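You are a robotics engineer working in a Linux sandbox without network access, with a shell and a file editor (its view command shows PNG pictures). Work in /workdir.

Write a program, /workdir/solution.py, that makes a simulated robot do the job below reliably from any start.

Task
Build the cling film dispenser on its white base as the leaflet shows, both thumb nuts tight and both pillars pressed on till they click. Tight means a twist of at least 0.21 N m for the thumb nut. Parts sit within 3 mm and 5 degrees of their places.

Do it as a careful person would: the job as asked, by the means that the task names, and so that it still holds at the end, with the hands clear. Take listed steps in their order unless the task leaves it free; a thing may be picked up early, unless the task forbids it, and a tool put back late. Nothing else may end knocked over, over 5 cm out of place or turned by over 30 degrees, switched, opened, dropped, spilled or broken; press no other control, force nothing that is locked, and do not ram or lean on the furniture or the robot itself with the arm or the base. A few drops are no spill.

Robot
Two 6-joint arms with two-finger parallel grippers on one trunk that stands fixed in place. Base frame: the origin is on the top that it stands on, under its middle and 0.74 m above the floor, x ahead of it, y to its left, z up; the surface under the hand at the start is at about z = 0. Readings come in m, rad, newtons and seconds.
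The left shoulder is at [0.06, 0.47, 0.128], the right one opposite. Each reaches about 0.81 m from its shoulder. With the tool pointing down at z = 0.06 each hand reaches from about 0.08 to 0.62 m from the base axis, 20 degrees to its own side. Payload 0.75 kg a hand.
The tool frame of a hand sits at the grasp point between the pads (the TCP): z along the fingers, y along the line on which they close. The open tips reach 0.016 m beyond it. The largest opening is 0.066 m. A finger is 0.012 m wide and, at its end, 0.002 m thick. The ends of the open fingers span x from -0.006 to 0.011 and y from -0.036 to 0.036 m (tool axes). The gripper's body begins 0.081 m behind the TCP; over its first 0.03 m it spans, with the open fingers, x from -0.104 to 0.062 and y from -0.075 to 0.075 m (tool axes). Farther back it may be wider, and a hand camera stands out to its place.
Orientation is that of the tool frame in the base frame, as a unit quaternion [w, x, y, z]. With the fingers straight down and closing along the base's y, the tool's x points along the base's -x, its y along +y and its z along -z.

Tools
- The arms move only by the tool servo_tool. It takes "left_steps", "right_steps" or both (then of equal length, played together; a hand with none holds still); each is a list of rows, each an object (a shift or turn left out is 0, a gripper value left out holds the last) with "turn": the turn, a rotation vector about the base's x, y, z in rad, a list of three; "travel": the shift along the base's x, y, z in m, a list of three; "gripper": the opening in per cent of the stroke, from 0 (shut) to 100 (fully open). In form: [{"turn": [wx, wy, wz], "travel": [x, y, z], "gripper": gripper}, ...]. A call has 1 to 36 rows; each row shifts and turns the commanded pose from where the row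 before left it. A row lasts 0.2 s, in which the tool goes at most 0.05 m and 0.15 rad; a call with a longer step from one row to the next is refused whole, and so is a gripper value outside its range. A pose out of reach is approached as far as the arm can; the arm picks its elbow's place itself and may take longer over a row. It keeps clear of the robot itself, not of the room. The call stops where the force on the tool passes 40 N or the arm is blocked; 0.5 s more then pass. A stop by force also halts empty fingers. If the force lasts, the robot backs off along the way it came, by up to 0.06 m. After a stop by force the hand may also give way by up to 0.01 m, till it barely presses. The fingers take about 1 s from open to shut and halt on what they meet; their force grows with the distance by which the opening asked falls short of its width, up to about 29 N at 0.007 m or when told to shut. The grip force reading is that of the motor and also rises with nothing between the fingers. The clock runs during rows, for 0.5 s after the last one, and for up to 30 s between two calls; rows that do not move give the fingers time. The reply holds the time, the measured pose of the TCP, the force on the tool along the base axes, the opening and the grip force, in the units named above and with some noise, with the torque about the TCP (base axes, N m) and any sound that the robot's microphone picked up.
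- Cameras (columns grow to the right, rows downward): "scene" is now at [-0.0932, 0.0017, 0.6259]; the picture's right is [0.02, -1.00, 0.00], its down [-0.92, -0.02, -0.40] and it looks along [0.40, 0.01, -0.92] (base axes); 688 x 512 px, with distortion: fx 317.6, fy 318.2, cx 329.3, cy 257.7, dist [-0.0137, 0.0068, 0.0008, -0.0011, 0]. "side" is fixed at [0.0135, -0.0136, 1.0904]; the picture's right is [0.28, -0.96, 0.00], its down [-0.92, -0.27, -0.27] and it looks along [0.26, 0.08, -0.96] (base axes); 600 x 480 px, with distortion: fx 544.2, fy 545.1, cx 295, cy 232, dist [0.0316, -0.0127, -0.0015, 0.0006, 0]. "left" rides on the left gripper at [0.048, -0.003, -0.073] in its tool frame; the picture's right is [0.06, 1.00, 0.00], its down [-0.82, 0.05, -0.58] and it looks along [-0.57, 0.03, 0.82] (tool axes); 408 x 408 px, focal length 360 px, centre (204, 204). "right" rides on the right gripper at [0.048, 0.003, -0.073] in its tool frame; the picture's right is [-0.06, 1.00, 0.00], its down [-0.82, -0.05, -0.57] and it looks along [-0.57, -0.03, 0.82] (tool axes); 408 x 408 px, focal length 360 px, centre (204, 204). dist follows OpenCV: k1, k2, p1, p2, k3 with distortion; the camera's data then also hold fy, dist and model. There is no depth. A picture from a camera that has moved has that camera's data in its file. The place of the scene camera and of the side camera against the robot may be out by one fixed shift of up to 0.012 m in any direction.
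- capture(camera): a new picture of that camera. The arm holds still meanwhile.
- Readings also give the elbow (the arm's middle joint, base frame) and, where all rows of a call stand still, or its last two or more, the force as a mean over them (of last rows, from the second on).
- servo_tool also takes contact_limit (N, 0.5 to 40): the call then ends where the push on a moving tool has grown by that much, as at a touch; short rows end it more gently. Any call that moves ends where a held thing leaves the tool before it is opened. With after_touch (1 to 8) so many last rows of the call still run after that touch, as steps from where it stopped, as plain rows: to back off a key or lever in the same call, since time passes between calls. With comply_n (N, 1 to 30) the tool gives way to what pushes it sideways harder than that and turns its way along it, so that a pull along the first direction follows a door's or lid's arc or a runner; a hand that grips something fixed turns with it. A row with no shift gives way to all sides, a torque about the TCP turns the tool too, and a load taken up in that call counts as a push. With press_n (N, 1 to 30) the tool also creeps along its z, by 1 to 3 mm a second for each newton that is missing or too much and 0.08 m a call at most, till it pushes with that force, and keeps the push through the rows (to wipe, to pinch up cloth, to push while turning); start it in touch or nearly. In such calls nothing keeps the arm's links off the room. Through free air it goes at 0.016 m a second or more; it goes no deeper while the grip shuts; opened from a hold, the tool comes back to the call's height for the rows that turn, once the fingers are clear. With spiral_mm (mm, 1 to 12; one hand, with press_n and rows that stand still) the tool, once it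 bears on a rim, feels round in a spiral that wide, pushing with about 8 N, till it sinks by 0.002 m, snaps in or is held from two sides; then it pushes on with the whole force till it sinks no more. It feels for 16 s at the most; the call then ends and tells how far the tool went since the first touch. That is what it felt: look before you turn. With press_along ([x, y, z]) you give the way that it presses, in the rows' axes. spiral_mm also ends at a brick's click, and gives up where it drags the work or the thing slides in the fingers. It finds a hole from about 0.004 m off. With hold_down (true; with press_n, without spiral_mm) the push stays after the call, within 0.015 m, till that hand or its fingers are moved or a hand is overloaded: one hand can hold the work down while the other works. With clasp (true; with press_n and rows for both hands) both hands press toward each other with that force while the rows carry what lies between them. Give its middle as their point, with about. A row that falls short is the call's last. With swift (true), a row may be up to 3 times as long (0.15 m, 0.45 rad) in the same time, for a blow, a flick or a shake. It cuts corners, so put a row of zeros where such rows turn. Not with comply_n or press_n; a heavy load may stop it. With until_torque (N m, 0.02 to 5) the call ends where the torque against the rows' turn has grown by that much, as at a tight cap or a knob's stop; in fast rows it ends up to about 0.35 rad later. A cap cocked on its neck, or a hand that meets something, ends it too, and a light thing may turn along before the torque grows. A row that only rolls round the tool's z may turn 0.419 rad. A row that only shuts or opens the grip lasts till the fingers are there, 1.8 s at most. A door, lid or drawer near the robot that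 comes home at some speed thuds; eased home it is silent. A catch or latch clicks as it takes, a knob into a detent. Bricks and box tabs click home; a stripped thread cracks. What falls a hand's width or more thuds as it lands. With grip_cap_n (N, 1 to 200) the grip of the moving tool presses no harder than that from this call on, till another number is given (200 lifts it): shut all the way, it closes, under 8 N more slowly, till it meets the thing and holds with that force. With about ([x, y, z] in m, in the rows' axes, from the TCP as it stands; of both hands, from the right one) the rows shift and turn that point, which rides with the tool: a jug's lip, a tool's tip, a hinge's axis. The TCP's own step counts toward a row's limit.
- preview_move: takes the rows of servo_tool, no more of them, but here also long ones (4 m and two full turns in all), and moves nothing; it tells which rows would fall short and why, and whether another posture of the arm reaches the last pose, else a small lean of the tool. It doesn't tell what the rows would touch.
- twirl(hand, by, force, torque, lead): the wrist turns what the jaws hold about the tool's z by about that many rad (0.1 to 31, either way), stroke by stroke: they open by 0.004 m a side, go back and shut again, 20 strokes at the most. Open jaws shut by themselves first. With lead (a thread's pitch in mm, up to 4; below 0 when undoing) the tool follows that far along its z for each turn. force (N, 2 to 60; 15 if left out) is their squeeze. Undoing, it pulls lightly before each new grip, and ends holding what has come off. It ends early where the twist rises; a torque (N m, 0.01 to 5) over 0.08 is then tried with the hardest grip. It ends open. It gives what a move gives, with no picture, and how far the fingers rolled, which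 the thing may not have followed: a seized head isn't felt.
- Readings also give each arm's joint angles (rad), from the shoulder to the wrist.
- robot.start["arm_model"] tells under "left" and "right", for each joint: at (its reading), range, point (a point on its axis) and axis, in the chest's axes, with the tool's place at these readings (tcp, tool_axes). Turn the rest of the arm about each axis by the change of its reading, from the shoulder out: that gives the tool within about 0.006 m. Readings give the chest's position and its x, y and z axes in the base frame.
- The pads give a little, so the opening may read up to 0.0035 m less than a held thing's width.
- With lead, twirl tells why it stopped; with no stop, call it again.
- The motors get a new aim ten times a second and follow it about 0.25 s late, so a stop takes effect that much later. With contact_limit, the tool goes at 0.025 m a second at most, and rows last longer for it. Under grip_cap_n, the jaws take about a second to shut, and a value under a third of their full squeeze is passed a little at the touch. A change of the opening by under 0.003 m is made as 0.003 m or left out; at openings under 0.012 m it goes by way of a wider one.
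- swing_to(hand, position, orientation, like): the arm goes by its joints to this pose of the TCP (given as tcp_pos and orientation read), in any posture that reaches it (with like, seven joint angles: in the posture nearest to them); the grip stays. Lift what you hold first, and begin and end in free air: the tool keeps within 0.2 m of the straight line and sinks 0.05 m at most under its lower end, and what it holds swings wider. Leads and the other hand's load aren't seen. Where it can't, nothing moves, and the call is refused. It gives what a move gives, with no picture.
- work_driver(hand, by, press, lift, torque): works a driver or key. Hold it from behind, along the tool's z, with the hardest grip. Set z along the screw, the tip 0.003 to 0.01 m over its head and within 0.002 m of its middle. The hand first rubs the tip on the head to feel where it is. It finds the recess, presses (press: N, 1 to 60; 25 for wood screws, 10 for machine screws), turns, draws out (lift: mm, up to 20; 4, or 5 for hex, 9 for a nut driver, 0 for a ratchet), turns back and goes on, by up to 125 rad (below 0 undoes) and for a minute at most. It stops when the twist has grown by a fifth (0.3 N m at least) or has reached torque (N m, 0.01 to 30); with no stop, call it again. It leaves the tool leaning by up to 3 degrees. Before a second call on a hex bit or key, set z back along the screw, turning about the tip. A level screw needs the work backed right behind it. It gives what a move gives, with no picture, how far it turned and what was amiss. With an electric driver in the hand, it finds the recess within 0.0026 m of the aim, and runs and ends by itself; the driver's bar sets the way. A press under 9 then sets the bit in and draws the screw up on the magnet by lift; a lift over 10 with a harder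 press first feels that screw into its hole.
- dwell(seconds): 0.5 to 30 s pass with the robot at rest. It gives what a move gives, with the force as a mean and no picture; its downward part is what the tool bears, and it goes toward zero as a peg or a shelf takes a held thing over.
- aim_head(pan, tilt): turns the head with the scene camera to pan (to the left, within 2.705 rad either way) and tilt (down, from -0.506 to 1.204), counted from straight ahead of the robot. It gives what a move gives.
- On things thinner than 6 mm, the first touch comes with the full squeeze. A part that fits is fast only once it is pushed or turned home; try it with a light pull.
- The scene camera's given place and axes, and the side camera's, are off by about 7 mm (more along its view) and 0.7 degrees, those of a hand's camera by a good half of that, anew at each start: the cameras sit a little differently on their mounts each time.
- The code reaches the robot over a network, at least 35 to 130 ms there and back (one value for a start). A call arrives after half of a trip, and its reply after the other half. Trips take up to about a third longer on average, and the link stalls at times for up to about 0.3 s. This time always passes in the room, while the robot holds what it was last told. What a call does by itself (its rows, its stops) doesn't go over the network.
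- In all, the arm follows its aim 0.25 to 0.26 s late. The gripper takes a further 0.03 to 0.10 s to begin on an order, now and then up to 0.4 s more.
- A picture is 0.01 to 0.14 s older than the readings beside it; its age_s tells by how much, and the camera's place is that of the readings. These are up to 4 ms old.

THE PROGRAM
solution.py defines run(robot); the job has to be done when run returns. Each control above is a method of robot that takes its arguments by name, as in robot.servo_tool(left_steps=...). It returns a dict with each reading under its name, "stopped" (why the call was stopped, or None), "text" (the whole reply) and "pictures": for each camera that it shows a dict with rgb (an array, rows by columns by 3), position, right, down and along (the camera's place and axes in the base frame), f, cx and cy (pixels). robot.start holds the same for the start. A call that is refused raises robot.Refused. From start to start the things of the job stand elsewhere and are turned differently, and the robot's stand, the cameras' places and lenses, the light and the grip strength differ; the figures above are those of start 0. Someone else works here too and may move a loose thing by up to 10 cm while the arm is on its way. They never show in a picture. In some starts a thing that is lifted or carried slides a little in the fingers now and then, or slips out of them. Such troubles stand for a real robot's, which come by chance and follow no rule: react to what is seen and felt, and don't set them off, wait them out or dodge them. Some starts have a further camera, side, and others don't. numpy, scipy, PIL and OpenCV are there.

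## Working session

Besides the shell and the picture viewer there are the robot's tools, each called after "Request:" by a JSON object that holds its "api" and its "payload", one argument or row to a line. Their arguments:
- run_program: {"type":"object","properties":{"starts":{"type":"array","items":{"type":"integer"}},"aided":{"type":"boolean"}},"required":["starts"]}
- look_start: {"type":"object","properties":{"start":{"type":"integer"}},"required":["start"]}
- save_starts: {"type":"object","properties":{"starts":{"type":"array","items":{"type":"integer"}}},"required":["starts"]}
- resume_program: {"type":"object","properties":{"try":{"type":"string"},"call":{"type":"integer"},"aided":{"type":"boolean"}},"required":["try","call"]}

Start 0 reads:
time: 0.0
left_tcp_pos: [0.3875, 0.4381, 0.2784]
left_orientation: [-0.007, 0.0, 1.0, 0.002]
left_wrist_force: [0.0, 0.4, -1.2]
left_moment: [-0.02, -0.02, -0.04]
left_width: 0.0661
left_gripper_force: 0.1
left_joint angles: [0.098, -0.08, 0.0, 1.496, -0.002, 1.74, 0.096]
left_elbow: [0.095, 0.467, 0.4321]
right_tcp_pos: [0.289, 0.0018, 0.2189]
right_orientation: [-0.003, -0.003, 1.0, -0.006]
right_wrist_force: [0.9, 2.6, 1.6]
right_moment: [-0.03, 0.04, -0.01]
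right_width: 0.0661
right_gripper_force: 0.1
right_joint angles: [1.119, 0.761, 0.0, 0.419, 0.002, 1.977, 1.114]
right_elbow: [0.169, -0.2451, 0.3041]
chest position: [0.0002, 0.0001, 0.128]
chest axes: [[1.0, -0.0002, 0.0], [0.0002, 1.0, 0.0], [0.0, 0.0, 1.0]]
head pan, tilt: [0.024, 1.161]
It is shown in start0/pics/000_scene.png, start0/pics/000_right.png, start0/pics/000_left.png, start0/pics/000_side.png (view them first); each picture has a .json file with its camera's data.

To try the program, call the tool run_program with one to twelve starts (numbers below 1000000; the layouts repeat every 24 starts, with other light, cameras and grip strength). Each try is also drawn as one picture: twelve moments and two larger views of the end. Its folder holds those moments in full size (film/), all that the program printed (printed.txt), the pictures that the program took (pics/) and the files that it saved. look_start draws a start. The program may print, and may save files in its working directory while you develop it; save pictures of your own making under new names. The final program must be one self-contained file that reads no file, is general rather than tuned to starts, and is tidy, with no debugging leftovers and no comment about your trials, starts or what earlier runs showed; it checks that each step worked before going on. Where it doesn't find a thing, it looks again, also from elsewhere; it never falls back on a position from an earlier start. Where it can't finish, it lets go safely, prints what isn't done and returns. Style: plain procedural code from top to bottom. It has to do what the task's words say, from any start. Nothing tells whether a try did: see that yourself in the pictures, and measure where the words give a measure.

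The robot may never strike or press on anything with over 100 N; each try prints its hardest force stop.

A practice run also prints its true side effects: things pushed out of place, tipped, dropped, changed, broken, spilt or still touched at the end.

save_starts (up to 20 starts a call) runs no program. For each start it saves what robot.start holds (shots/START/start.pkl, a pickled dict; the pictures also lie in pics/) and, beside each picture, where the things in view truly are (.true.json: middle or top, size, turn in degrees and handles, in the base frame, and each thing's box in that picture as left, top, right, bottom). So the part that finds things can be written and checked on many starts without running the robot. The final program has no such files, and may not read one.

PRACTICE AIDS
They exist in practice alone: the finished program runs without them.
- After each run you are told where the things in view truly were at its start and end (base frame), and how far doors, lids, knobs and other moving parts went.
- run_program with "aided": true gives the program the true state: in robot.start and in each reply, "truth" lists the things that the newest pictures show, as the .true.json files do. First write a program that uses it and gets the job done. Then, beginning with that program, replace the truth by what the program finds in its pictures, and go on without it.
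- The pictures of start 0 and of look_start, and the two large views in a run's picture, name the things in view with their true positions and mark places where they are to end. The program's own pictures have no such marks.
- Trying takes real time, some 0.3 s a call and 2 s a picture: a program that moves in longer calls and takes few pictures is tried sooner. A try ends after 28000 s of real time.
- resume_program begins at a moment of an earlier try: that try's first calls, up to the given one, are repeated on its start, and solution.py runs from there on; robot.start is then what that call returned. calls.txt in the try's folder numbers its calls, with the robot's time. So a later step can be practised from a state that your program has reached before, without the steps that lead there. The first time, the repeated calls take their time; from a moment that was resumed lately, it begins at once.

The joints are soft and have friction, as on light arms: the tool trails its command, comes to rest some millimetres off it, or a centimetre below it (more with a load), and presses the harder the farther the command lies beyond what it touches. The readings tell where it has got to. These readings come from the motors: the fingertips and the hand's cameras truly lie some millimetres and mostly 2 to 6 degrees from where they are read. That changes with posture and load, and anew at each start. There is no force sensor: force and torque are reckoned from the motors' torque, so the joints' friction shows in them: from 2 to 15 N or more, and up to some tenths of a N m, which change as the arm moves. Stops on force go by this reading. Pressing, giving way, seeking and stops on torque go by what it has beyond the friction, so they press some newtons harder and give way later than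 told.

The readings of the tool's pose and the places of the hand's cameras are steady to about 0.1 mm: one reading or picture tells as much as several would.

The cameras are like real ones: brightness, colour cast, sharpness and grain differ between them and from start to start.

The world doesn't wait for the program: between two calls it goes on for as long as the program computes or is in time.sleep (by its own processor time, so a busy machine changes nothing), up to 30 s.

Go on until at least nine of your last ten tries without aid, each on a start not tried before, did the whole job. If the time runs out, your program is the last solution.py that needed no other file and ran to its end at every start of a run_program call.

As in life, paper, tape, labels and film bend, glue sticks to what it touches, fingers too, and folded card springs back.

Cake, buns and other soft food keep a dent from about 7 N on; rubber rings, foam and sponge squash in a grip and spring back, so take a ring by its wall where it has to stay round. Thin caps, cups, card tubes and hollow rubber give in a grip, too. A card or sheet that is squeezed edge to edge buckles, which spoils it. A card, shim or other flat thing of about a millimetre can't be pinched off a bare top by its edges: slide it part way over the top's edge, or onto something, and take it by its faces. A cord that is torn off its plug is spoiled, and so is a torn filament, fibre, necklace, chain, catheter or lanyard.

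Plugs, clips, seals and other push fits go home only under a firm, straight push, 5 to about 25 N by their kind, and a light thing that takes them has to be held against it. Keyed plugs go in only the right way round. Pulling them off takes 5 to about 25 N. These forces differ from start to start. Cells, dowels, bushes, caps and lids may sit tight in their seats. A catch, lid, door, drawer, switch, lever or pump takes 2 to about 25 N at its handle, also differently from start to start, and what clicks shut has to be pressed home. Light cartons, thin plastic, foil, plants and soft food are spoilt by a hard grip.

```bash
cd /workdir; ls -laR . | head -50; for f in start0/pics/*.json; do echo $f; cat $f; echo; done; nproc; free -g; python3 -c "import numpy, scipy, cv2, sys; print(sys.version, numpy.__version__, scipy.__version__, cv2.__version__)"
```

```text
.:
total 16
drwxr-xr-x  4 agent agent 4096 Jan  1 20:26 .
drwxr-xr-x 22 root  root  4096 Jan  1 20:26 ..
drwxr-xr-x  2 agent agent 4096 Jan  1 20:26 pics
drwxr-xr-x  3 agent agent 4096 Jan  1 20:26 start0

./pics:
total 8
drwxr-xr-x 2 agent agent 4096 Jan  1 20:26 .
drwxr-xr-x 4 agent agent 4096 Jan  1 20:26 ..

./start0:
total 12
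drwxr-xr-x 3 agent agent 4096 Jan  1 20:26 .
drwxr-xr-x 4 agent agent 4096 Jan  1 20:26 ..
drwxr-xr-x 2 agent agent 4096 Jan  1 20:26 pics

./start0/pics:
total 1292
drwxr-xr-x 2 agent agent   4096 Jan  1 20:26 .
drwxr-xr-x 3 agent agent   4096 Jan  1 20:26 ..
-rw-r--r-- 1 agent agent    196 Jan  1  1970 000_left.json
-rw-r--r-- 1 agent agent 174969 Jan  1  1970 000_left.png
-rw-r--r-- 1 agent agent    200 Jan  1  1970 000_right.json
-rw-r--r-- 1 agent agent 222927 Jan  1  1970 000_right.png
-rw-r--r-- 1 agent agent    278 Jan  1  1970 000_scene.json
-rw-r--r-- 1 agent agent 522113 Jan  1  1970 000_scene.png
-rw-r--r-- 1 agent agent    278 Jan  1  1970 000_side.json
-rw-r--r-- 1 agent agent 371580 Jan  1  1970 000_side.png
start0/pics/000_left.json
{"position": [0.3396, 0.4357, 0.351], "right": [-0.0584, 0.9982, 0.0036], "down": [0.824, 0.0461, 0.5646], "along": [0.5635, 0.0359, -0.8253], "f": 360.4, "cx": 204.0, "cy": 204.0, "age_s": 0.035}
start0/pics/000_right.json
{"position": [0.2415, 0.0045, 0.2925], "right": [0.0551, 0.9984, -0.0131], "down": [0.8206, -0.0377, 0.5703], "along": [0.5689, -0.0422, -0.8214], "f": 360.4, "cx": 204.0, "cy": 204.0, "age_s": 0.032}
start0/pics/000_scene.json
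{"position": [-0.0932, 0.0017, 0.6259], "right": [0.0242, -0.9997, 0.0], "down": [-0.9169, -0.0222, -0.3985], "along": [0.3984, 0.0096, -0.9172], "f": 317.6, "cx": 329.3, "cy": 257.7, "fy": 318.2, "dist": [-0.0137, 0.0068, 0.0008, -0.0011, 0], "model": "radial", "age_s": 0.024}
start0/pics/000_side.json
{"position": [0.0135, -0.0136, 1.0904], "right": [0.2818, -0.9595, 0.0], "down": [-0.9225, -0.2709, -0.2749], "along": [0.2638, 0.0775, -0.9615], "f": 544.2, "cx": 295.0, "cy": 232.0, "fy": 545.1, "dist": [0.0316, -0.0127, -0.0015, 0.0006, 0], "model": "radial", "age_s": 0.065}
2
               total        used        free      shared  buff/cache   available
Mem:               3           0           3           0           0           3
Swap:              0           0           0
3.13.15 (main, Aug  5 2026, 12:25:43) [GCC 15.3.0] 2.3.5 1.16.1 4.12.0
```

View /workdir/start0/pics/000_scene.png

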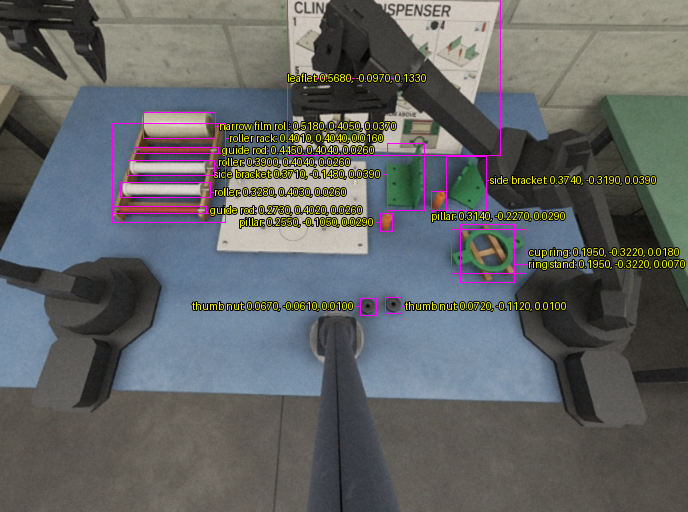

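View /workdir/start0/pics/000_side.png

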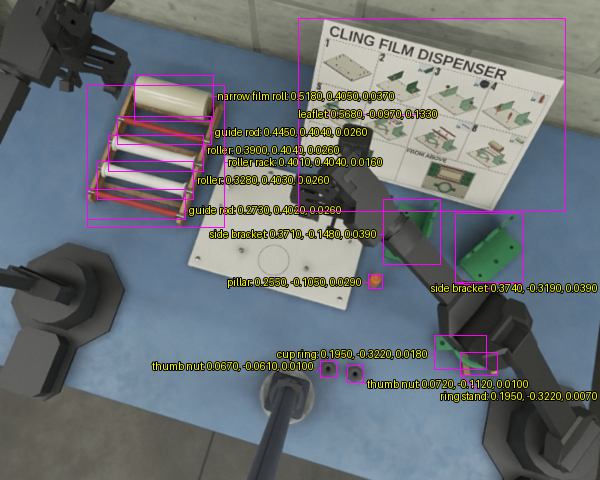

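View /workdir/start0/pics/000_right.png

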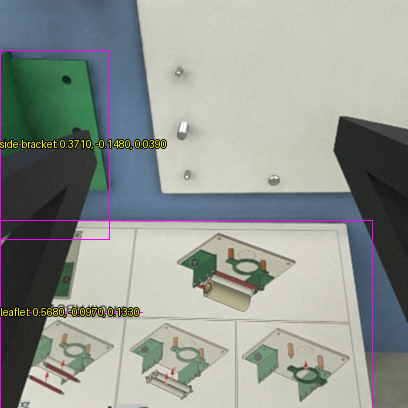

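View /workdir/start0/pics/000_left.png

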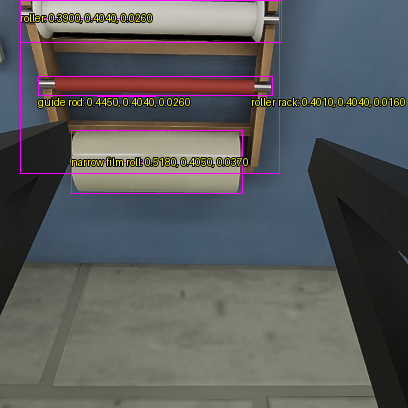

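Request:
{"api": "save_starts", "payload": {
  "starts": [0,1,2,3,4,5,6,7,8,9,10,11]
}}

```text
shots/0: start.pkl, pics/000_scene.true.json, pics/000_right.true.json, pics/000_left.true.json, pics/000_side.true.json
shots/1: start.pkl, pics/000_scene.true.json, pics/000_right.true.json, pics/000_left.true.json, pics/000_side.true.json
shots/2: start.pkl, pics/000_scene.true.json, pics/000_right.true.json, pics/000_left.true.json, pics/000_side.true.json
shots/3: start.pkl, pics/000_scene.true.json, pics/000_right.true.json, pics/000_left.true.json, pics/000_side.true.json
shots/4: start.pkl, pics/000_scene.true.json, pics/000_right.true.json, pics/000_left.true.json, pics/000_side.true.json
shots/5: start.pkl, pics/000_scene.true.json, pics/000_right.true.json, pics/000_left.true.json, pics/000_side.true.json
shots/6: start.pkl, pics/000_scene.true.json, pics/000_right.true.json, pics/000_left.true.json, pics/000_side.true.json
shots/7: start.pkl, pics/000_scene.true.json, pics/000_right.true.json, pics/000_left.true.json, pics/000_side.true.json
shots/8: start.pkl, pics/000_scene.true.json, pics/000_right.true.json, pics/000_left.true.json, pics/000_side.true.json
shots/9: start.pkl, pics/000_scene.true.json, pics/000_right.true.json, pics/000_left.true.json, pics/000_side.true.json
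shots/10: start.pkl, pics/000_scene.true.json, pics/000_right.true.json, pics/000_left.true.json, pics/000_side.true.json
shots/11: start.pkl, pics/000_scene.true.json, pics/000_right.true.json, pics/000_left.true.json, pics/000_side.true.json
```

```bash
cd /workdir; ls -R shots/0 shots/1; cat shots/0/pics/000_scene.true.json; echo; python3 -c "
import pickle, pprint
s=pickle.load(open('shots/0/start.pkl','rb'))
for k,v in s.items():
    if k=='pictures':
        for c,p in v.items(): print(c,{a:(b if a!='rgb' else b.shape) for a,b in p.items()})
    else: print(k, repr(v))
"
```

```text
shots/0:
pics
start.pkl

shots/0/pics:
000_left.json
000_left.png
000_left.true.json
000_right.json
000_right.png
000_right.true.json
000_scene.json
000_scene.png
000_scene.true.json
000_side.json
000_side.png
000_side.true.json

shots/1:
pics
start.pkl

shots/1/pics:
000_left.json
000_left.png
000_left.true.json
000_right.json
000_right.png
000_right.true.json
000_scene.json
000_scene.png
000_scene.true.json
000_side.json
000_side.png
000_side.true.json
{"time_s": 0.0, "things": [{"name": "side bracket", "centre": [0.371, -0.148, 0.039], "size": [0.066, 0.132, 0.078], "yaw": 87.0, "tilt": 0, "foot_top_z": [0.0, 0.078], "box": [387, 143, 424, 210]}, {"name": "side bracket", "centre": [0.374, -0.319, 0.039], "size": [0.066, 0.132, 0.078], "yaw": -124.0, "tilt": 0, "foot_top_z": [0.0, 0.078], "box": [446, 156, 486, 210]}, {"name": "cup ring", "centre": [0.195, -0.322, 0.018], "size": [0.162, 0.101, 0.008], "yaw": -72.0, "tilt": 0, "foot_top_z": [0.014, 0.022], "box": [451, 229, 525, 273]}, {"name": "roller", "centre": [0.328, 0.403, 0.026], "size": [0.208, 0.034, 0.034], "yaw": -89.0, "tilt": 11, "foot_top_z": [0.006, 0.046], "box": [120, 182, 210, 197]}, {"name": "guide rod", "centre":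 [0.273, 0.402, 0.026], "size": [0.208, 0.013, 0.013], "yaw": -89.0, "tilt": 10, "foot_top_z": [0.018, 0.034], "box": [113, 206, 206, 213]}, {"name": "roller", "centre": [0.39, 0.404, 0.026], "size": [0.208, 0.034, 0.034], "yaw": -89.0, "tilt": 11, "foot_top_z": [0.006, 0.046], "box": [127, 160, 214, 175]}, {"name": "guide rod", "centre": [0.445, 0.404, 0.026], "size": [0.208, 0.013, 0.013], "yaw": -89.0, "tilt": 10, "foot_top_z": [0.018, 0.034], "box": [133, 147, 218, 153]}, {"name": "narrow film roll", "centre": [0.518, 0.405, 0.037], "size": [0.16, 0.06, 0.06], "yaw": -89.0, "tilt": 0, "foot_top_z": [0.006, 0.067], "box": [143, 112, 215, 138]}, {"name": "thumb nut", "centre": [0.067, -0.061, 0.01], "size": [0.03, 0.03, 0.019], "yaw": -98.0, "tilt": 0, "foot_top_z": [0.0, 0.019], "box": [360, 298, 376, 315]}, {"name": "pillar", "centre": [0.255, -0.105, 0.029], "size": [0.02, 0.02, 0.058], "yaw": -73.0, "tilt": 0, "foot_top_z": [0.0, 0.058], "box": [380, 213, 392, 231]}, {"name": "thumb nut", "centre": [0.072, -0.112, 0.01], "size": [0.03, 0.03, 0.019], "yaw": -83.0, "tilt": 0, "foot_top_z": [0.0, 0.019], "box": [385, 297, 401, 313]}, {"name": "pillar", "centre": [0.314, -0.227, 0.029], "size": [0.02, 0.02, 0.058], "yaw": -95.0, "tilt": 0, "foot_top_z": [0.0, 0.058], "box": [431, 191, 446, 210]}, {"name": "roller rack", "centre": [0.401, 0.404, 0.016], "size": [0.2, 0.287, 0.032], "yaw": -89.0, "tilt": 0, "foot_top_z": [0.0, 0.032], "box": [112, 123, 225, 222]}, {"name": "leaflet", "centre": [0.568, -0.097, 0.133], "size": [0.42, 0.193, 0.265], "yaw": -91.0, "tilt": 0, "foot_top_z": [0.0, 0.265], "box": [287, -3, 500, 155]}, {"name": "ring stand", "centre": [0.195, -0.322, 0.007], "size": [0.064, 0.12, 0.014], "yaw": -72.0, "tilt": 0, "foot_top_z": [0.0, 0.014], "box":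 [460, 224, 514, 282]}]}
stopped None
text 'time: 0.0\nleft_tcp_pos: [0.3875, 0.4381, 0.2784]\nleft_orientation: [-0.007, 0.0, 1.0, 0.002]\nleft_wrist_force: [0.0, 0.4, -1.2]\nleft_moment: [-0.02, -0.02, -0.04]\nleft_width: 0.0661\nleft_gripper_force: 0.1\nleft_joint angles: [0.098, -0.08, 0.0, 1.496, -0.002, 1.74, 0.096]\nleft_elbow: [0.095, 0.467, 0.4321]\nright_tcp_pos: [0.289, 0.0018, 0.2189]\nright_orientation: [-0.003, -0.003, 1.0, -0.006]\nright_wrist_force: [0.9, 2.6, 1.6]\nright_moment: [-0.03, 0.04, -0.01]\nright_width: 0.0661\nright_gripper_force: 0.1\nright_joint angles: [1.119, 0.761, 0.0, 0.419, 0.002, 1.977, 1.114]\nright_elbow: [0.169, -0.2451, 0.3041]\nchest position: [0.0002, 0.0001, 0.128]\nchest axes: [[1.0, -0.0002, 0.0], [0.0002, 1.0, 0.0], [0.0, 0.0, 1.0]]\nhead pan, tilt: [0.024, 1.161]'
time 0.0
left_tcp_pos [0.3875, 0.4381, 0.2784]
left_orientation [-0.007, 0.0, 1.0, 0.002]
left_wrist_force [0.0, 0.4, -1.2]
left_moment [-0.02, -0.02, -0.04]
left_width 0.0661
left_gripper_force 0.1
left_joint angles [0.098, -0.08, 0.0, 1.496, -0.002, 1.74, 0.096]
left_elbow [0.095, 0.467, 0.4321]
right_tcp_pos [0.289, 0.0018, 0.2189]
right_orientation [-0.003, -0.003, 1.0, -0.006]
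right_wrist_force [0.9, 2.6, 1.6]
right_moment [-0.03, 0.04, -0.01]
right_width 0.0661
right_gripper_force 0.1
right_joint angles [1.119, 0.761, 0.0, 0.419, 0.002, 1.977, 1.114]
right_elbow [0.169, -0.2451, 0.3041]
chest position [0.0002, 0.0001, 0.128]
chest axes [[1.0, -0.0002, 0.0], [0.0002, 1.0, 0.0], [0.0, 0.0, 1.0]]
head pan, tilt [0.024, 1.161]
scene {'position': array([-0.0932,  0.0017,  0.6259]), 'right': array([ 0.0242, -0.9997,  0.    ]), 'down': array([-0.9169, -0.0222, -0.3985]), 'along': array([ 0.3984,  0.0096, -0.9172]), 'f': 317.6, 'cx': 329.3, 'cy': 257.7, 'fy': 318.2, 'dist': array([-0.0137,  0.0068,  0.0008, -0.0011,  0.    ]), 'model': 'radial', 'age_s': 0.024, 'rgb': (512, 688, 3)}
right {'position': array([0.2415, 0.0045, 0.2925]), 'right': array([ 0.0551,  0.9984, -0.0131]), 'down': array([ 0.8206, -0.0377,  0.5703]), 'along': array([ 0.5689, -0.0422, -0.8214]), 'f': 360.4, 'cx': 204.0, 'cy': 204.0, 'age_s': 0.032, 'rgb': (408, 408, 3)}
left {'position': array([0.3396, 0.4357, 0.351 ]), 'right': array([-0.0584,  0.9982,  0.0036]), 'down': array([0.824 , 0.0461, 0.5646]), 'along': array([ 0.5635,  0.0359, -0.8253]), 'f': 360.4, 'cx': 204.0, 'cy': 204.0, 'age_s': 0.035, 'rgb': (408, 408, 3)}
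side {'position': array([ 0.0135, -0.0136,  1.0904]), 'right': array([ 0.2818, -0.9595,  0.    ]), 'down': array([-0.9225, -0.2709, -0.2749]), 'along': array([ 0.2638,  0.0775, -0.9615]), 'f': 544.2, 'cx': 295.0, 'cy': 232.0, 'fy': 545.1, 'dist': array([ 0.0316, -0.0127, -0.0015,  0.0006,  0.    ]), 'model': 'radial', 'age_s': 0.065, 'rgb': (480, 600, 3)}
arm_model {'left': {'at': [0.09826, -0.07994, 0.0, 1.4961, -0.00227, 1.74027, 0.09652], 'range': [[-3.05433, 3.05433], [-1.81514, 1.22173], [0.0, 0.0], [0.03491, 3.10669], [-3.05433, 3.05433], [-1.8326, 2.19911], [-3.05433, 3.05433]], 'point': [[0.06, 0.47, -0.048], [0.06, 0.47, 0.0], [0.06, 0.47, 0.0], [0.0952, 0.4665, 0.3038], [0.2919, 0.4472, 0.3346], [0.3902, 0.4375, 0.35], [0.3887, 0.4379, 0.2453]], 'axis': [[0.0, 0.0, -1.0], [0.0981, 0.9952, 0.0], [0.0, 0.0, 0.0], [0.0981, 0.9952, 0.0], [-0.9833, 0.0969, -0.154], [0.0977, 0.9952, 0.0023], [0.0145, -0.0037, 0.9999]], 'slides': [False, False, False, False, False, False, False], 'tcp': [0.3874, 0.4382, 0.1503], 'tool_axes': [[-0.9999, 0.0005, 0.0137], [0.0005, 1.0, 0.0037], [-0.0137, 0.0037, -0.9999]]}, 'right': {'at': [1.11858, 0.76096, 0.0, 0.4187, 0.00175, 1.97659, 1.11317], 'range': [[-3.05433, 3.05433], [-1.81514, 1.22173], [0.0, 0.0], [0.03491, 3.10669], [-3.05433, 3.05433], [-1.8326, 2.19911], [-3.05433, 3.05433]], 'point': [[0.06, -0.47, -0.048], [0.06, -0.47, 0.0], [0.06, -0.47, 0.0], [0.1692, -0.2451, 0.1762], [0.25, -0.0788, 0.2525], [0.2904, 0.0044, 0.2906], [0.2896, 0.0031, 0.1858]], 'axis': [[0.0, 0.0, 1.0], [-0.8995, 0.4369, 0.0], [0.0, 0.0, 0.0], [-0.8995, 0.4369, 0.0], [0.4039, 0.8316, 0.3812], [-0.8998, 0.4363, 0.0017], [-0.0079, -0.0125, -0.9999]], 'slides': [False, False, False, False, False, False, False], 'tcp': [0.2889, 0.0019, 0.0909], 'tool_axes':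 [[-1.0, -0.0054, 0.0072], [-0.0055, 0.9999, -0.0124], [-0.0071, -0.0125, -0.9999]]}}
```

Request:
{"api": "save_starts", "payload": {
  "starts": [12,13,14,15,16,17,18,19,20,21,22,23]
}}

```text
shots/12: start.pkl, pics/000_scene.true.json, pics/000_right.true.json, pics/000_left.true.json, pics/000_side.true.json
shots/13: start.pkl, pics/000_scene.true.json, pics/000_right.true.json, pics/000_left.true.json, pics/000_side.true.json
shots/14: start.pkl, pics/000_scene.true.json, pics/000_right.true.json, pics/000_left.true.json, pics/000_side.true.json
shots/15: start.pkl, pics/000_scene.true.json, pics/000_right.true.json, pics/000_left.true.json, pics/000_side.true.json
shots/16: start.pkl, pics/000_scene.true.json, pics/000_right.true.json, pics/000_left.true.json, pics/000_side.true.json
shots/17: start.pkl, pics/000_scene.true.json, pics/000_right.true.json, pics/000_left.true.json, pics/000_side.true.json
shots/18: start.pkl, pics/000_scene.true.json, pics/000_right.true.json, pics/000_left.true.json, pics/000_side.true.json
shots/19: start.pkl, pics/000_scene.true.json, pics/000_right.true.json, pics/000_left.true.json, pics/000_side.true.json
shots/20: start.pkl, pics/000_scene.true.json, pics/000_right.true.json, pics/000_left.true.json, pics/000_side.true.json
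shots/21: start.pkl, pics/000_scene.true.json, pics/000_right.true.json, pics/000_left.true.json, pics/000_side.true.json
shots/22: start.pkl, pics/000_scene.true.json, pics/000_right.true.json, pics/000_left.true.json, pics/000_side.true.json
shots/23: start.pkl, pics/000_scene.true.json, pics/000_right.true.json, pics/000_left.true.json, pics/000_side.true.json
```

```bash
cd /workdir; python3 -c "
import pickle, numpy as np
from PIL import Image
ims=[]
for i in range(24):
    s=pickle.load(open(f'shots/{i}/start.pkl','rb'))
    ims.append(s['pictures']['scene']['rgb'])
    print(i, list(s['pictures'].keys()), s['pictures']['scene']['rgb'].shape, s['pictures']['scene']['position'], s['pictures']['scene']['f'], s['head pan, tilt'], s['left_tcp_pos'], s['right_tcp_pos'], s['chest position'], s['pictures']['left']['rgb'].shape, s['pictures']['left']['f'])
import os
os.makedirs('v',exist_ok=True)
for k in range(4):
    W=Image.new('RGB',(688*3,512*2))
    for j in range(6):
        W.paste(Image.fromarray(ims[k*6+j]),(688*(j%3),512*(j//3)))
    W.save(f'v/all{k}.png')
"
```

```text
0 ['scene', 'right', 'left', 'side'] (512, 688, 3) [-0.0932  0.0017  0.6259] 317.6 [0.024, 1.161] [0.3875, 0.4381, 0.2784] [0.289, 0.0018, 0.2189] [0.0002, 0.0001, 0.128] (408, 408, 3) 360.4
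1 ['scene', 'right', 'left', 'side'] (512, 688, 3) [-0.0768 -0.0129  0.6417] 372.2 [-0.154, 0.953] [0.344, 0.0753, 0.2185] [0.3188, -0.1515, 0.2487] [-0.0, -0.0, 0.1279] (408, 408, 3) 360.4
2 ['scene', 'right', 'left', 'side'] (512, 688, 3) [-0.0784  0.0007  0.6389] 274.6 [0.009, 0.986] [0.4156, 0.3677, 0.2204] [0.3471, -0.0612, 0.2188] [-0.0001, -0.0001, 0.1279] (408, 408, 3) 360.4
3 ['scene', 'right', 'left', 'side'] (512, 688, 3) [-0.082  -0.0026  0.6353] 375.6 [-0.033, 1.031] [0.2909, 0.2006, 0.294] [0.3425, -0.083, 0.219] [0.0, 0.0002, 0.1281] (408, 408, 3) 360.4
4 ['scene', 'right', 'left', 'side'] (512, 688, 3) [-0.0759  0.0044  0.6416] 278.2 [0.052, 0.953] [0.2815, 0.2148, 0.3131] [0.3522, -0.0302, 0.2183] [-0.0, -0.0, 0.128] (408, 408, 3) 360.4
5 ['scene', 'right', 'left', 'side'] (512, 688, 3) [-0.0742  0.0007  0.6435] 336.3 [0.007, 0.932] [0.3311, 0.2983, 0.3119] [0.3523, -0.0309, 0.2178] [0.0002, -0.0001, 0.128] (408, 408, 3) 360.4
6 ['scene', 'right', 'left', 'side'] (512, 688, 3) [-0.0821 -0.0157  0.6367] 273.8 [-0.199, 1.014] [0.3417, 0.0853, 0.2188] [0.3054, -0.1779, 0.2879] [0.0, -0.0002, 0.1278] (408, 408, 3) 360.4
7 ['scene', 'right', 'left', 'side'] (512, 688, 3) [-0.0822  0.0068  0.6354] 290.8 [0.087, 1.03] [0.3865, 0.3597, 0.2475] [0.2885, -0.0107, 0.2185] [-0.0001, 0.0, 0.1279] (408, 408, 3) 360.4
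8 ['scene', 'right', 'left', 'side'] (512, 688, 3) [-0.0814  0.0017  0.6359] 333.4 [0.021, 1.023] [0.3382, 0.2446, 0.2208] [0.2833, -0.0529, 0.2565] [-0.0001, 0.0, 0.128] (408, 408, 3) 360.4
9 ['scene', 'right', 'left', 'side'] (512, 688, 3) [-0.0741  0.0017  0.6436] 358.1 [0.021, 0.93] [0.2693, 0.2305, 0.3077] [0.2878, -0.0202, 0.2192] [-0.0001, 0.0, 0.128] (408, 408, 3) 360.4
10 ['scene', 'right', 'left', 'side'] (512, 688, 3) [-0.0892  0.0044  0.6292] 375.9 [0.061, 1.114] [0.3555, 0.4569, 0.2432] [0.3956, -0.4696, 0.2036] [-0.0001, -0.0001, 0.1278] (408, 408, 3) 360.4
11 ['scene', 'right', 'left', 'side'] (512, 688, 3) [-0.0792 -0.0015  0.638 ] 312.1 [-0.019, 0.997] [0.3591, 0.2126, 0.2202] [0.2807, -0.0655, 0.244] [-0.0001, -0.0, 0.128] (408, 408, 3) 360.4
12 ['scene', 'right', 'left', 'side'] (512, 688, 3) [-0.0737 -0.0126  0.6453] 323.8 [-0.145, 0.911] [0.3536, 0.2222, 0.2402] [0.3367, -0.1032, 0.2193] [-0.0001, 0.0, 0.1279] (408, 408, 3) 360.4
13 ['scene', 'right', 'left', 'side'] (512, 688, 3) [-0.0789  0.0063  0.6386] 299.5 [0.077, 0.99] [0.3679, 0.2568, 0.2208] [0.3471, -0.0623, 0.2184] [-0.0002, -0.0, 0.1279] (408, 408, 3) 360.4
14 ['scene', 'right', 'left', 'side'] (512, 688, 3) [-0.0875 -0.0036  0.6304] 294.3 [-0.051, 1.096] [0.3469, 0.2327, 0.2472] [0.34, -0.0914, 0.2189] [-0.0, 0.0001, 0.1281] (408, 408, 3) 360.4
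15 ['scene', 'right', 'left', 'side'] (512, 688, 3) [-0.0788  0.0016  0.6384] 312.5 [0.019, 0.991] [0.3069, 0.3223, 0.2733] [0.3499, -0.047, 0.2186] [0.0001, 0.0, 0.128] (408, 408, 3) 360.4
16 ['scene', 'right', 'left', 'side'] (512, 688, 3) [-0.0827 -0.0155  0.6361] 329.4 [-0.199, 1.021] [0.3252, 0.1368, 0.2623] [0.3133, -0.1616, 0.25] [0.0, 0.0002, 0.1279] (408, 408, 3) 360.4
17 ['scene', 'right', 'left', 'side'] (512, 688, 3) [-0.082  -0.0115  0.636 ] 279.0 [-0.147, 1.023] [0.3383, 0.0978, 0.2192] [0.3159, -0.1566, 0.2204] [0.0001, 0.0, 0.128] (408, 408, 3) 360.4
18 ['scene', 'right', 'left', 'side'] (512, 688, 3) [-0.0808 -0.0163  0.6381] 288.0 [-0.202, 0.997] [0.3244, 0.1397, 0.2657] [0.3197, -0.1481, 0.2201] [0.0001, -0.0001, 0.1278] (408, 408, 3) 360.4
19 ['scene', 'right', 'left', 'side'] (512, 688, 3) [-8.170e-02 -6.000e-04  6.355e-01] 341.1 [-0.007, 1.028] [0.3985, 0.2852, 0.2412] [0.289, -0.0024, 0.2187] [0.0001, 0.0, 0.1278] (408, 408, 3) 360.4
20 ['scene', 'right', 'left', 'side'] (512, 688, 3) [-0.0754  0.0021  0.6422] 331.5 [0.026, 0.946] [0.2825, 0.2132, 0.3224] [0.3525, -0.0308, 0.2186] [0.0001, -0.0001, 0.128] (408, 408, 3) 360.4
21 ['scene', 'right', 'left', 'side'] (512, 688, 3) [-0.0781 -0.0039  0.6393] 373.3 [-0.047, 0.983] [0.3664, 0.3397, 0.2901] [0.2879, -0.0147, 0.2181] [-0.0002, -0.0, 0.1279] (408, 408, 3) 360.4
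22 ['scene', 'right', 'left', 'side'] (512, 688, 3) [-0.0727  0.0073  0.6457] 357.4 [0.084, 0.906] [0.3743, 0.4558, 0.2707] [0.3952, -0.469, 0.2034] [0.0, 0.0001, 0.1282] (408, 408, 3) 360.4
23 ['scene', 'right', 'left', 'side'] (512, 688, 3) [-0.0791  0.0012  0.6381] 358.9 [0.016, 0.997] [0.3234, 0.2654, 0.2893] [0.3521, -0.0333, 0.2183] [0.0001, 0.0001, 0.128] (408, 408, 3) 360.4
```

View /workdir/v/all0.png

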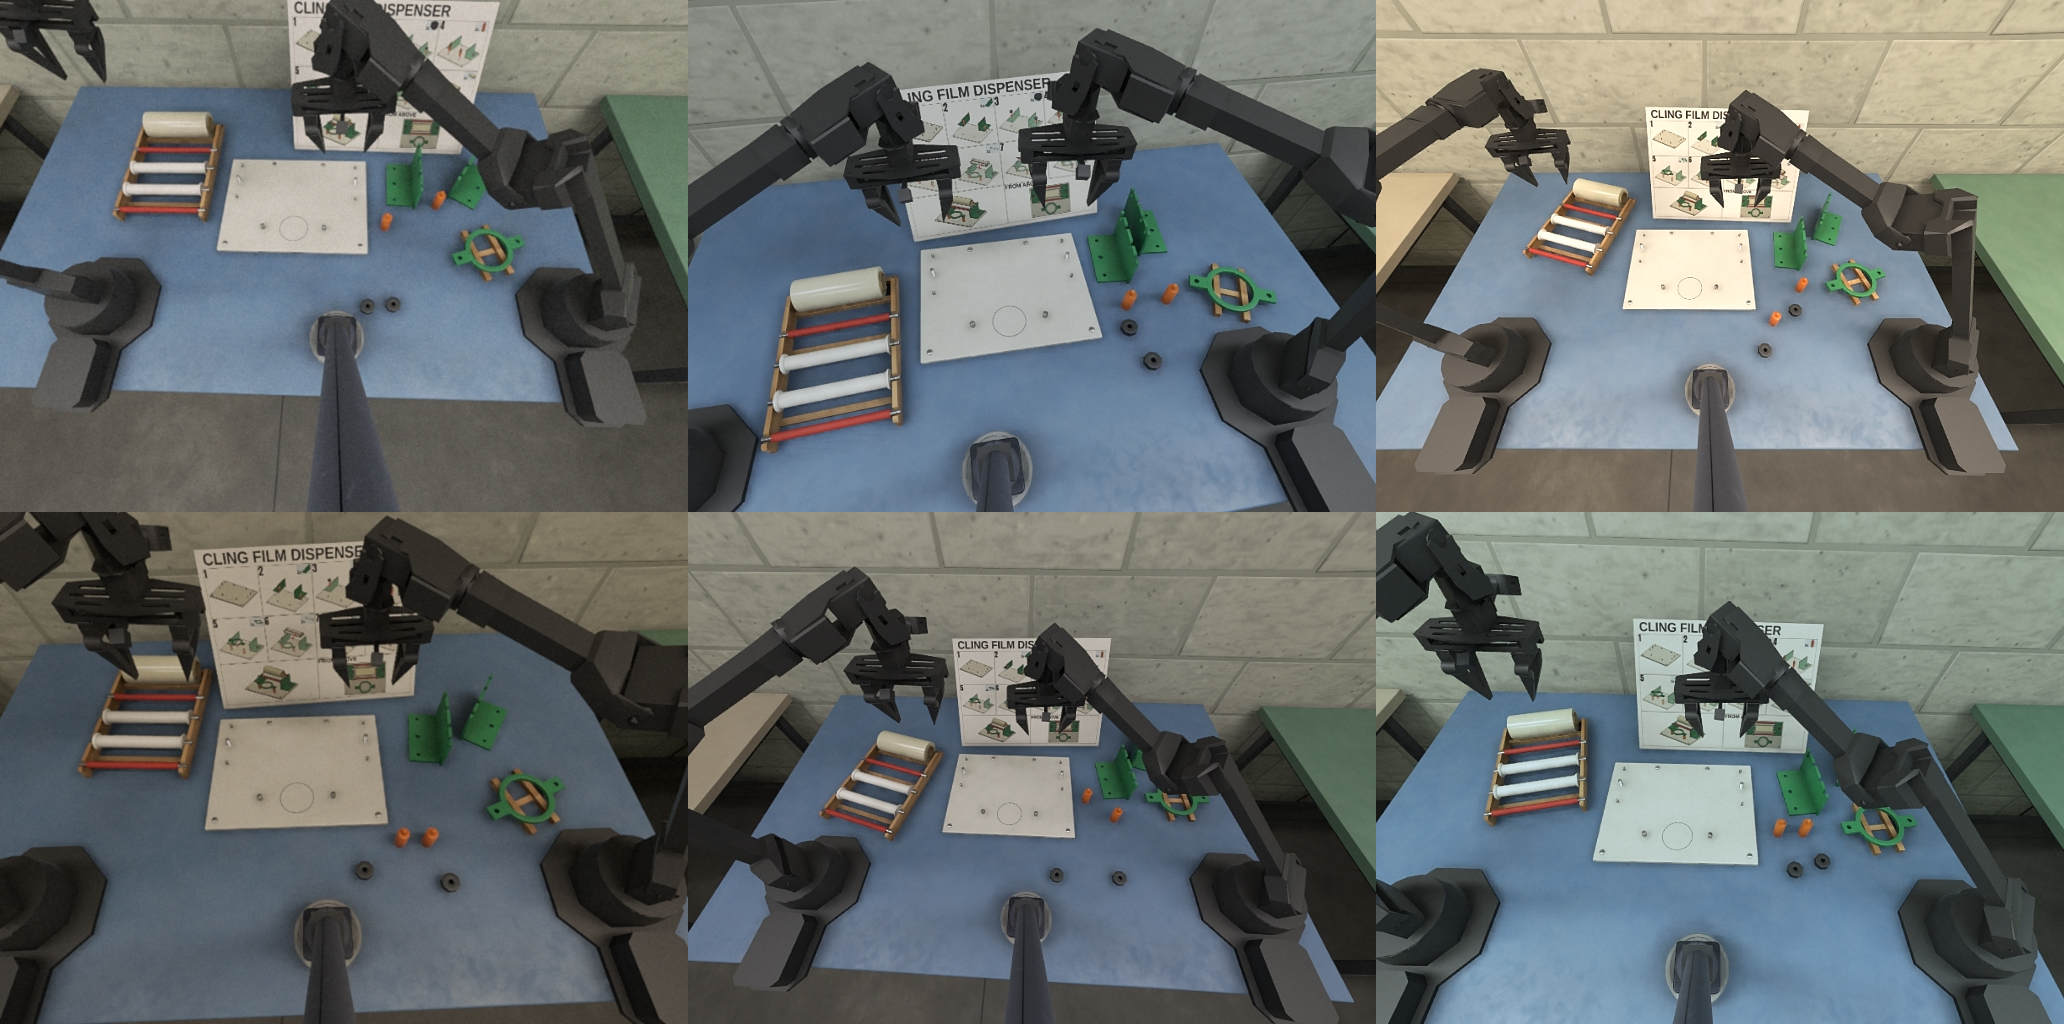

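```bash
cd /workdir; python3 -c "
import json,glob
for i in range(24):
    seen={}
    for f in glob.glob(f'shots/{i}/pics/*.true.json'):
        for t in json.load(open(f))['things']:
            seen[(t['name'],tuple(t['centre']))]=t
    L=sorted(seen.values(),key=lambda t:(t['name'],t['centre']))
    print(i,' | '.join(f\"{t['name'][:9]} {t['centre'][0]:.3f},{t['centre'][1]:.3f} {t['yaw']:.0f}\" for t in L if t['name'] not in ('ring stand','roller','guide rod')), ''.join(t['name'][0] for t in sorted(L,key=lambda t:t['centre'][0]) if t['name'] in ('roller','guide rod') or 'film' in t['name']))
import collections
c=collections.Counter()
for i in range(24):
    for t in json.load(open(f'shots/{i}/pics/000_scene.true.json'))['things']:
        c[(t['name'],tuple(t['size']),t['centre'][2])]+=1
for k in sorted(c): print(k,c[k])
"
```

```text
0 cup ring 0.195,-0.322 -72 | leaflet 0.568,-0.097 -91 | narrow fi 0.518,0.405 -89 | pillar 0.255,-0.105 -73 | pillar 0.314,-0.227 -95 | roller ra 0.401,0.404 -89 | side brac 0.371,-0.148 87 | side brac 0.374,-0.319 -124 | thumb nut 0.067,-0.061 -98 | thumb nut 0.072,-0.112 -83 grrgn
1 cup ring 0.241,-0.492 -113 | leaflet 0.573,-0.075 -86 | narrow fi 0.343,0.259 -87 | pillar 0.244,-0.280 -93 | pillar 0.245,-0.363 -83 | roller ra 0.226,0.252 -87 | side brac 0.361,-0.277 85 | side brac 0.419,-0.382 -95 | thumb nut 0.127,-0.287 -88 | thumb nut 0.194,-0.267 -99 grrgn
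2 cup ring 0.263,-0.381 -74 | leaflet 0.571,-0.043 -92 | narrow fi 0.559,0.337 -107 | pillar 0.154,-0.154 -122 | pillar 0.244,-0.234 -107 | roller ra 0.447,0.370 -107 | side brac 0.367,-0.219 84 | side brac 0.450,-0.358 -116 | thumb nut 0.084,-0.125 -76 | thumb nut 0.181,-0.210 -82 grrgn
3 cup ring 0.222,-0.374 -68 | leaflet 0.575,0.007 -87 | narrow fi 0.559,0.351 -93 | pillar 0.149,-0.181 -69 | pillar 0.151,-0.132 -114 | roller ra 0.443,0.357 -93 | side brac 0.376,-0.213 83 | side brac 0.407,-0.347 -123 | thumb nut 0.075,-0.204 -107 | thumb nut 0.100,-0.064 -123 grrgn
4 cup ring 0.303,-0.388 -88 | leaflet 0.574,0.006 -88 | narrow fi 0.435,0.367 -105 | pillar 0.243,-0.218 -87 | pillar 0.295,-0.150 -75 | roller ra 0.322,0.396 -105 | side brac 0.364,-0.228 96 | side brac 0.462,-0.338 -107 | thumb nut 0.092,-0.206 -111 | thumb nut 0.093,-0.066 -120 grrgn
5 cup ring 0.276,-0.378 -82 | leaflet 0.580,-0.048 -90 | narrow fi 0.533,0.409 -77 | pillar 0.258,-0.162 -102 | pillar 0.260,-0.216 -84 | roller ra 0.419,0.384 -77 | side brac 0.365,-0.217 98 | side brac 0.434,-0.369 -111 | thumb nut 0.174,-0.185 -83 | thumb nut 0.192,-0.241 -111 grrgn
6 cup ring 0.268,-0.485 -81 | leaflet 0.574,-0.119 -87 | narrow fi 0.373,0.301 -79 | pillar 0.142,-0.251 -115 | pillar 0.265,-0.335 -113 | roller ra 0.259,0.278 -79 | side brac 0.368,-0.318 82 | side brac 0.446,-0.466 -103 | thumb nut 0.116,-0.166 -99 | thumb nut 0.212,-0.340 -82 grrgn
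7 cup ring 0.092,-0.230 -83 | leaflet 0.558,-0.029 -90 | narrow fi 0.471,0.338 -121 | pillar 0.151,-0.105 -90 | pillar 0.301,-0.147 -107 | roller ra 0.371,0.398 -121 | side brac 0.358,-0.218 93 | side brac 0.374,-0.347 -109 | thumb nut 0.217,-0.216 -94 | thumb nut 0.237,-0.155 -91 grrgn
8 cup ring 0.280,-0.402 -126 | leaflet 0.568,-0.045 -91 | narrow fi 0.483,0.324 -108 | pillar 0.141,-0.230 -72 | pillar 0.271,-0.193 -91 | roller ra 0.372,0.359 -108 | side brac 0.372,-0.191 76 | side brac 0.460,-0.336 -61 | thumb nut 0.090,-0.148 -57 | thumb nut 0.208,-0.183 -72 grrgn
9 cup ring 0.240,-0.374 -87 | leaflet 0.560,-0.024 -90 | narrow fi 0.468,0.441 -69 | pillar 0.134,-0.044 -69 | pillar 0.248,-0.173 -109 | roller ra 0.359,0.399 -69 | side brac 0.365,-0.204 95 | side brac 0.498,-0.299 -86 | thumb nut 0.115,-0.126 -61 | thumb nut 0.175,-0.214 -74 grrgn
10 cup ring 0.169,-0.309 -76 | narrow fi 0.526,0.447 -80 | pillar 0.139,-0.012 -89 | pillar 0.249,-0.110 -57 | roller ra 0.411,0.427 -80 | side brac 0.362,-0.146 97 | side brac 0.471,-0.304 -110 | thumb nut 0.089,-0.113 -60 | thumb nut 0.157,-0.113 -97 grrgn
11 cup ring 0.258,-0.388 -76 | leaflet 0.574,-0.035 -92 | narrow fi 0.528,0.406 -73 | pillar 0.149,-0.173 -123 | pillar 0.243,-0.167 -87 | roller ra 0.416,0.372 -73 | side brac 0.377,-0.198 73 | side brac 0.457,-0.356 -99 | thumb nut 0.093,-0.068 -110 | thumb nut 0.100,-0.211 -91 grrgn
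12 cup ring 0.244,-0.447 -123 | leaflet 0.573,-0.072 -94 | narrow fi 0.425,0.357 -73 | pillar 0.156,-0.176 -72 | pillar 0.245,-0.200 -120 | roller ra 0.314,0.322 -73 | side brac 0.377,-0.276 91 | side brac 0.441,-0.392 -64 | thumb nut 0.209,-0.265 -92 | thumb nut 0.268,-0.265 -119 grrgn
13 cup ring 0.229,-0.366 -86 | leaflet 0.559,0.001 -90 | narrow fi 0.480,0.331 -117 | pillar 0.143,-0.114 -95 | pillar 0.255,-0.169 -105 | roller ra 0.376,0.385 -117 | side brac 0.369,-0.222 83 | side brac 0.419,-0.335 -95 | thumb nut 0.156,-0.188 -84 | thumb nut 0.195,-0.243 -100 grrgn
14 cup ring 0.301,-0.397 -123 | leaflet 0.572,-0.008 -91 | narrow fi 0.554,0.331 -104 | pillar 0.305,-0.146 -77 | pillar 0.345,-0.155 -90 | roller ra 0.441,0.360 -104 | side brac 0.361,-0.240 87 | side brac 0.507,-0.343 -94 | thumb nut 0.110,-0.147 -67 | thumb nut 0.199,-0.220 -125 grrgn
15 cup ring 0.239,-0.390 -55 | leaflet 0.572,0.018 -94 | narrow fi 0.500,0.426 -78 | pillar 0.141,-0.201 -124 | pillar 0.150,-0.145 -76 | roller ra 0.386,0.402 -78 | side brac 0.364,-0.180 92 | side brac 0.424,-0.372 -121 | thumb nut 0.235,-0.156 -66 | thumb nut 0.261,-0.241 -107 grrgn
16 cup ring 0.250,-0.507 -104 | leaflet 0.574,-0.120 -88 | narrow fi 0.396,0.316 -75 | pillar 0.135,-0.308 -91 | pillar 0.252,-0.271 -85 | roller ra 0.284,0.285 -75 | side brac 0.378,-0.329 70 | side brac 0.411,-0.479 -80 | thumb nut 0.082,-0.178 -88 | thumb nut 0.089,-0.285 -58 grrgn
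17 cup ring 0.246,-0.471 -95 | leaflet 0.579,-0.144 -88 | narrow fi 0.377,0.301 -79 | pillar 0.244,-0.331 -109 | pillar 0.268,-0.283 -88 | roller ra 0.263,0.279 -79 | side brac 0.367,-0.294 83 | side brac 0.426,-0.458 -113 | thumb nut 0.095,-0.225 -110 | thumb nut 0.107,-0.280 -81 grrgn
18 cup ring 0.293,-0.504 -92 | leaflet 0.584,-0.095 -89 | narrow fi 0.432,0.325 -81 | pillar 0.258,-0.349 -63 | pillar 0.271,-0.264 -67 | roller ra 0.317,0.308 -81 | side brac 0.376,-0.301 98 | side brac 0.456,-0.410 -78 | thumb nut 0.061,-0.137 -63 | thumb nut 0.192,-0.327 -102 grrgn
19 cup ring 0.293,-0.407 -94 | leaflet 0.568,0.019 -88 | narrow fi 0.498,0.415 -87 | pillar 0.139,-0.165 -52 | pillar 0.260,-0.170 -90 | roller ra 0.382,0.409 -87 | side brac 0.362,-0.196 87 | side brac 0.450,-0.347 -88 | thumb nut 0.082,-0.217 -102 | thumb nut 0.253,-0.228 -114 grrgn
20 cup ring 0.203,-0.339 -92 | leaflet 0.579,0.043 -88 | narrow fi 0.522,0.378 -93 | pillar 0.264,-0.215 -105 | pillar 0.277,-0.106 -90 | roller ra 0.405,0.386 -93 | side brac 0.372,-0.164 83 | side brac 0.378,-0.286 -97 | thumb nut 0.080,-0.156 -95 | thumb nut 0.222,-0.107 -84 grrgn
21 cup ring 0.246,-0.404 -105 | leaflet 0.581,-0.001 -91 | narrow fi 0.553,0.333 -103 | pillar 0.146,-0.167 -71 | pillar 0.151,-0.044 -62 | roller ra 0.440,0.359 -103 | side brac 0.370,-0.197 94 | side brac 0.428,-0.343 -52 | thumb nut 0.068,-0.147 -56 | thumb nut 0.104,-0.039 -84 grrgn
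22 cup ring 0.205,-0.337 -93 | narrow fi 0.554,0.443 -91 | pillar 0.140,-0.026 -127 | pillar 0.260,-0.188 -85 | roller ra 0.438,0.446 -91 | side brac 0.373,-0.132 81 | side brac 0.428,-0.264 -110 | thumb nut 0.124,-0.100 -118 | thumb nut 0.258,-0.147 -88 grrgn
23 cup ring 0.245,-0.405 -110 | leaflet 0.573,-0.029 -89 | narrow fi 0.467,0.353 -104 | pillar 0.245,-0.182 -70 | pillar 0.294,-0.160 -57 | roller ra 0.354,0.381 -104 | side brac 0.367,-0.234 91 | side brac 0.460,-0.336 -88 | thumb nut 0.165,-0.176 -110 | thumb nut 0.261,-0.275 -113 grrgn
('cup ring', (0.162, 0.101, 0.008), 0.018) 24
('guide rod', (0.208, 0.013, 0.013), 0.026) 48
('leaflet', (0.42, 0.193, 0.265), 0.133) 22
('narrow film roll', (0.16, 0.06, 0.06), 0.037) 24
('pillar', (0.02, 0.02, 0.058), 0.029) 48
('ring stand', (0.064, 0.12, 0.014), 0.007) 23
('roller', (0.208, 0.034, 0.034), 0.026) 48
('roller rack', (0.2, 0.287, 0.032), 0.016) 24
('side bracket', (0.066, 0.132, 0.078), 0.039) 48
('thumb nut', (0.03, 0.03, 0.019), 0.01) 48
```

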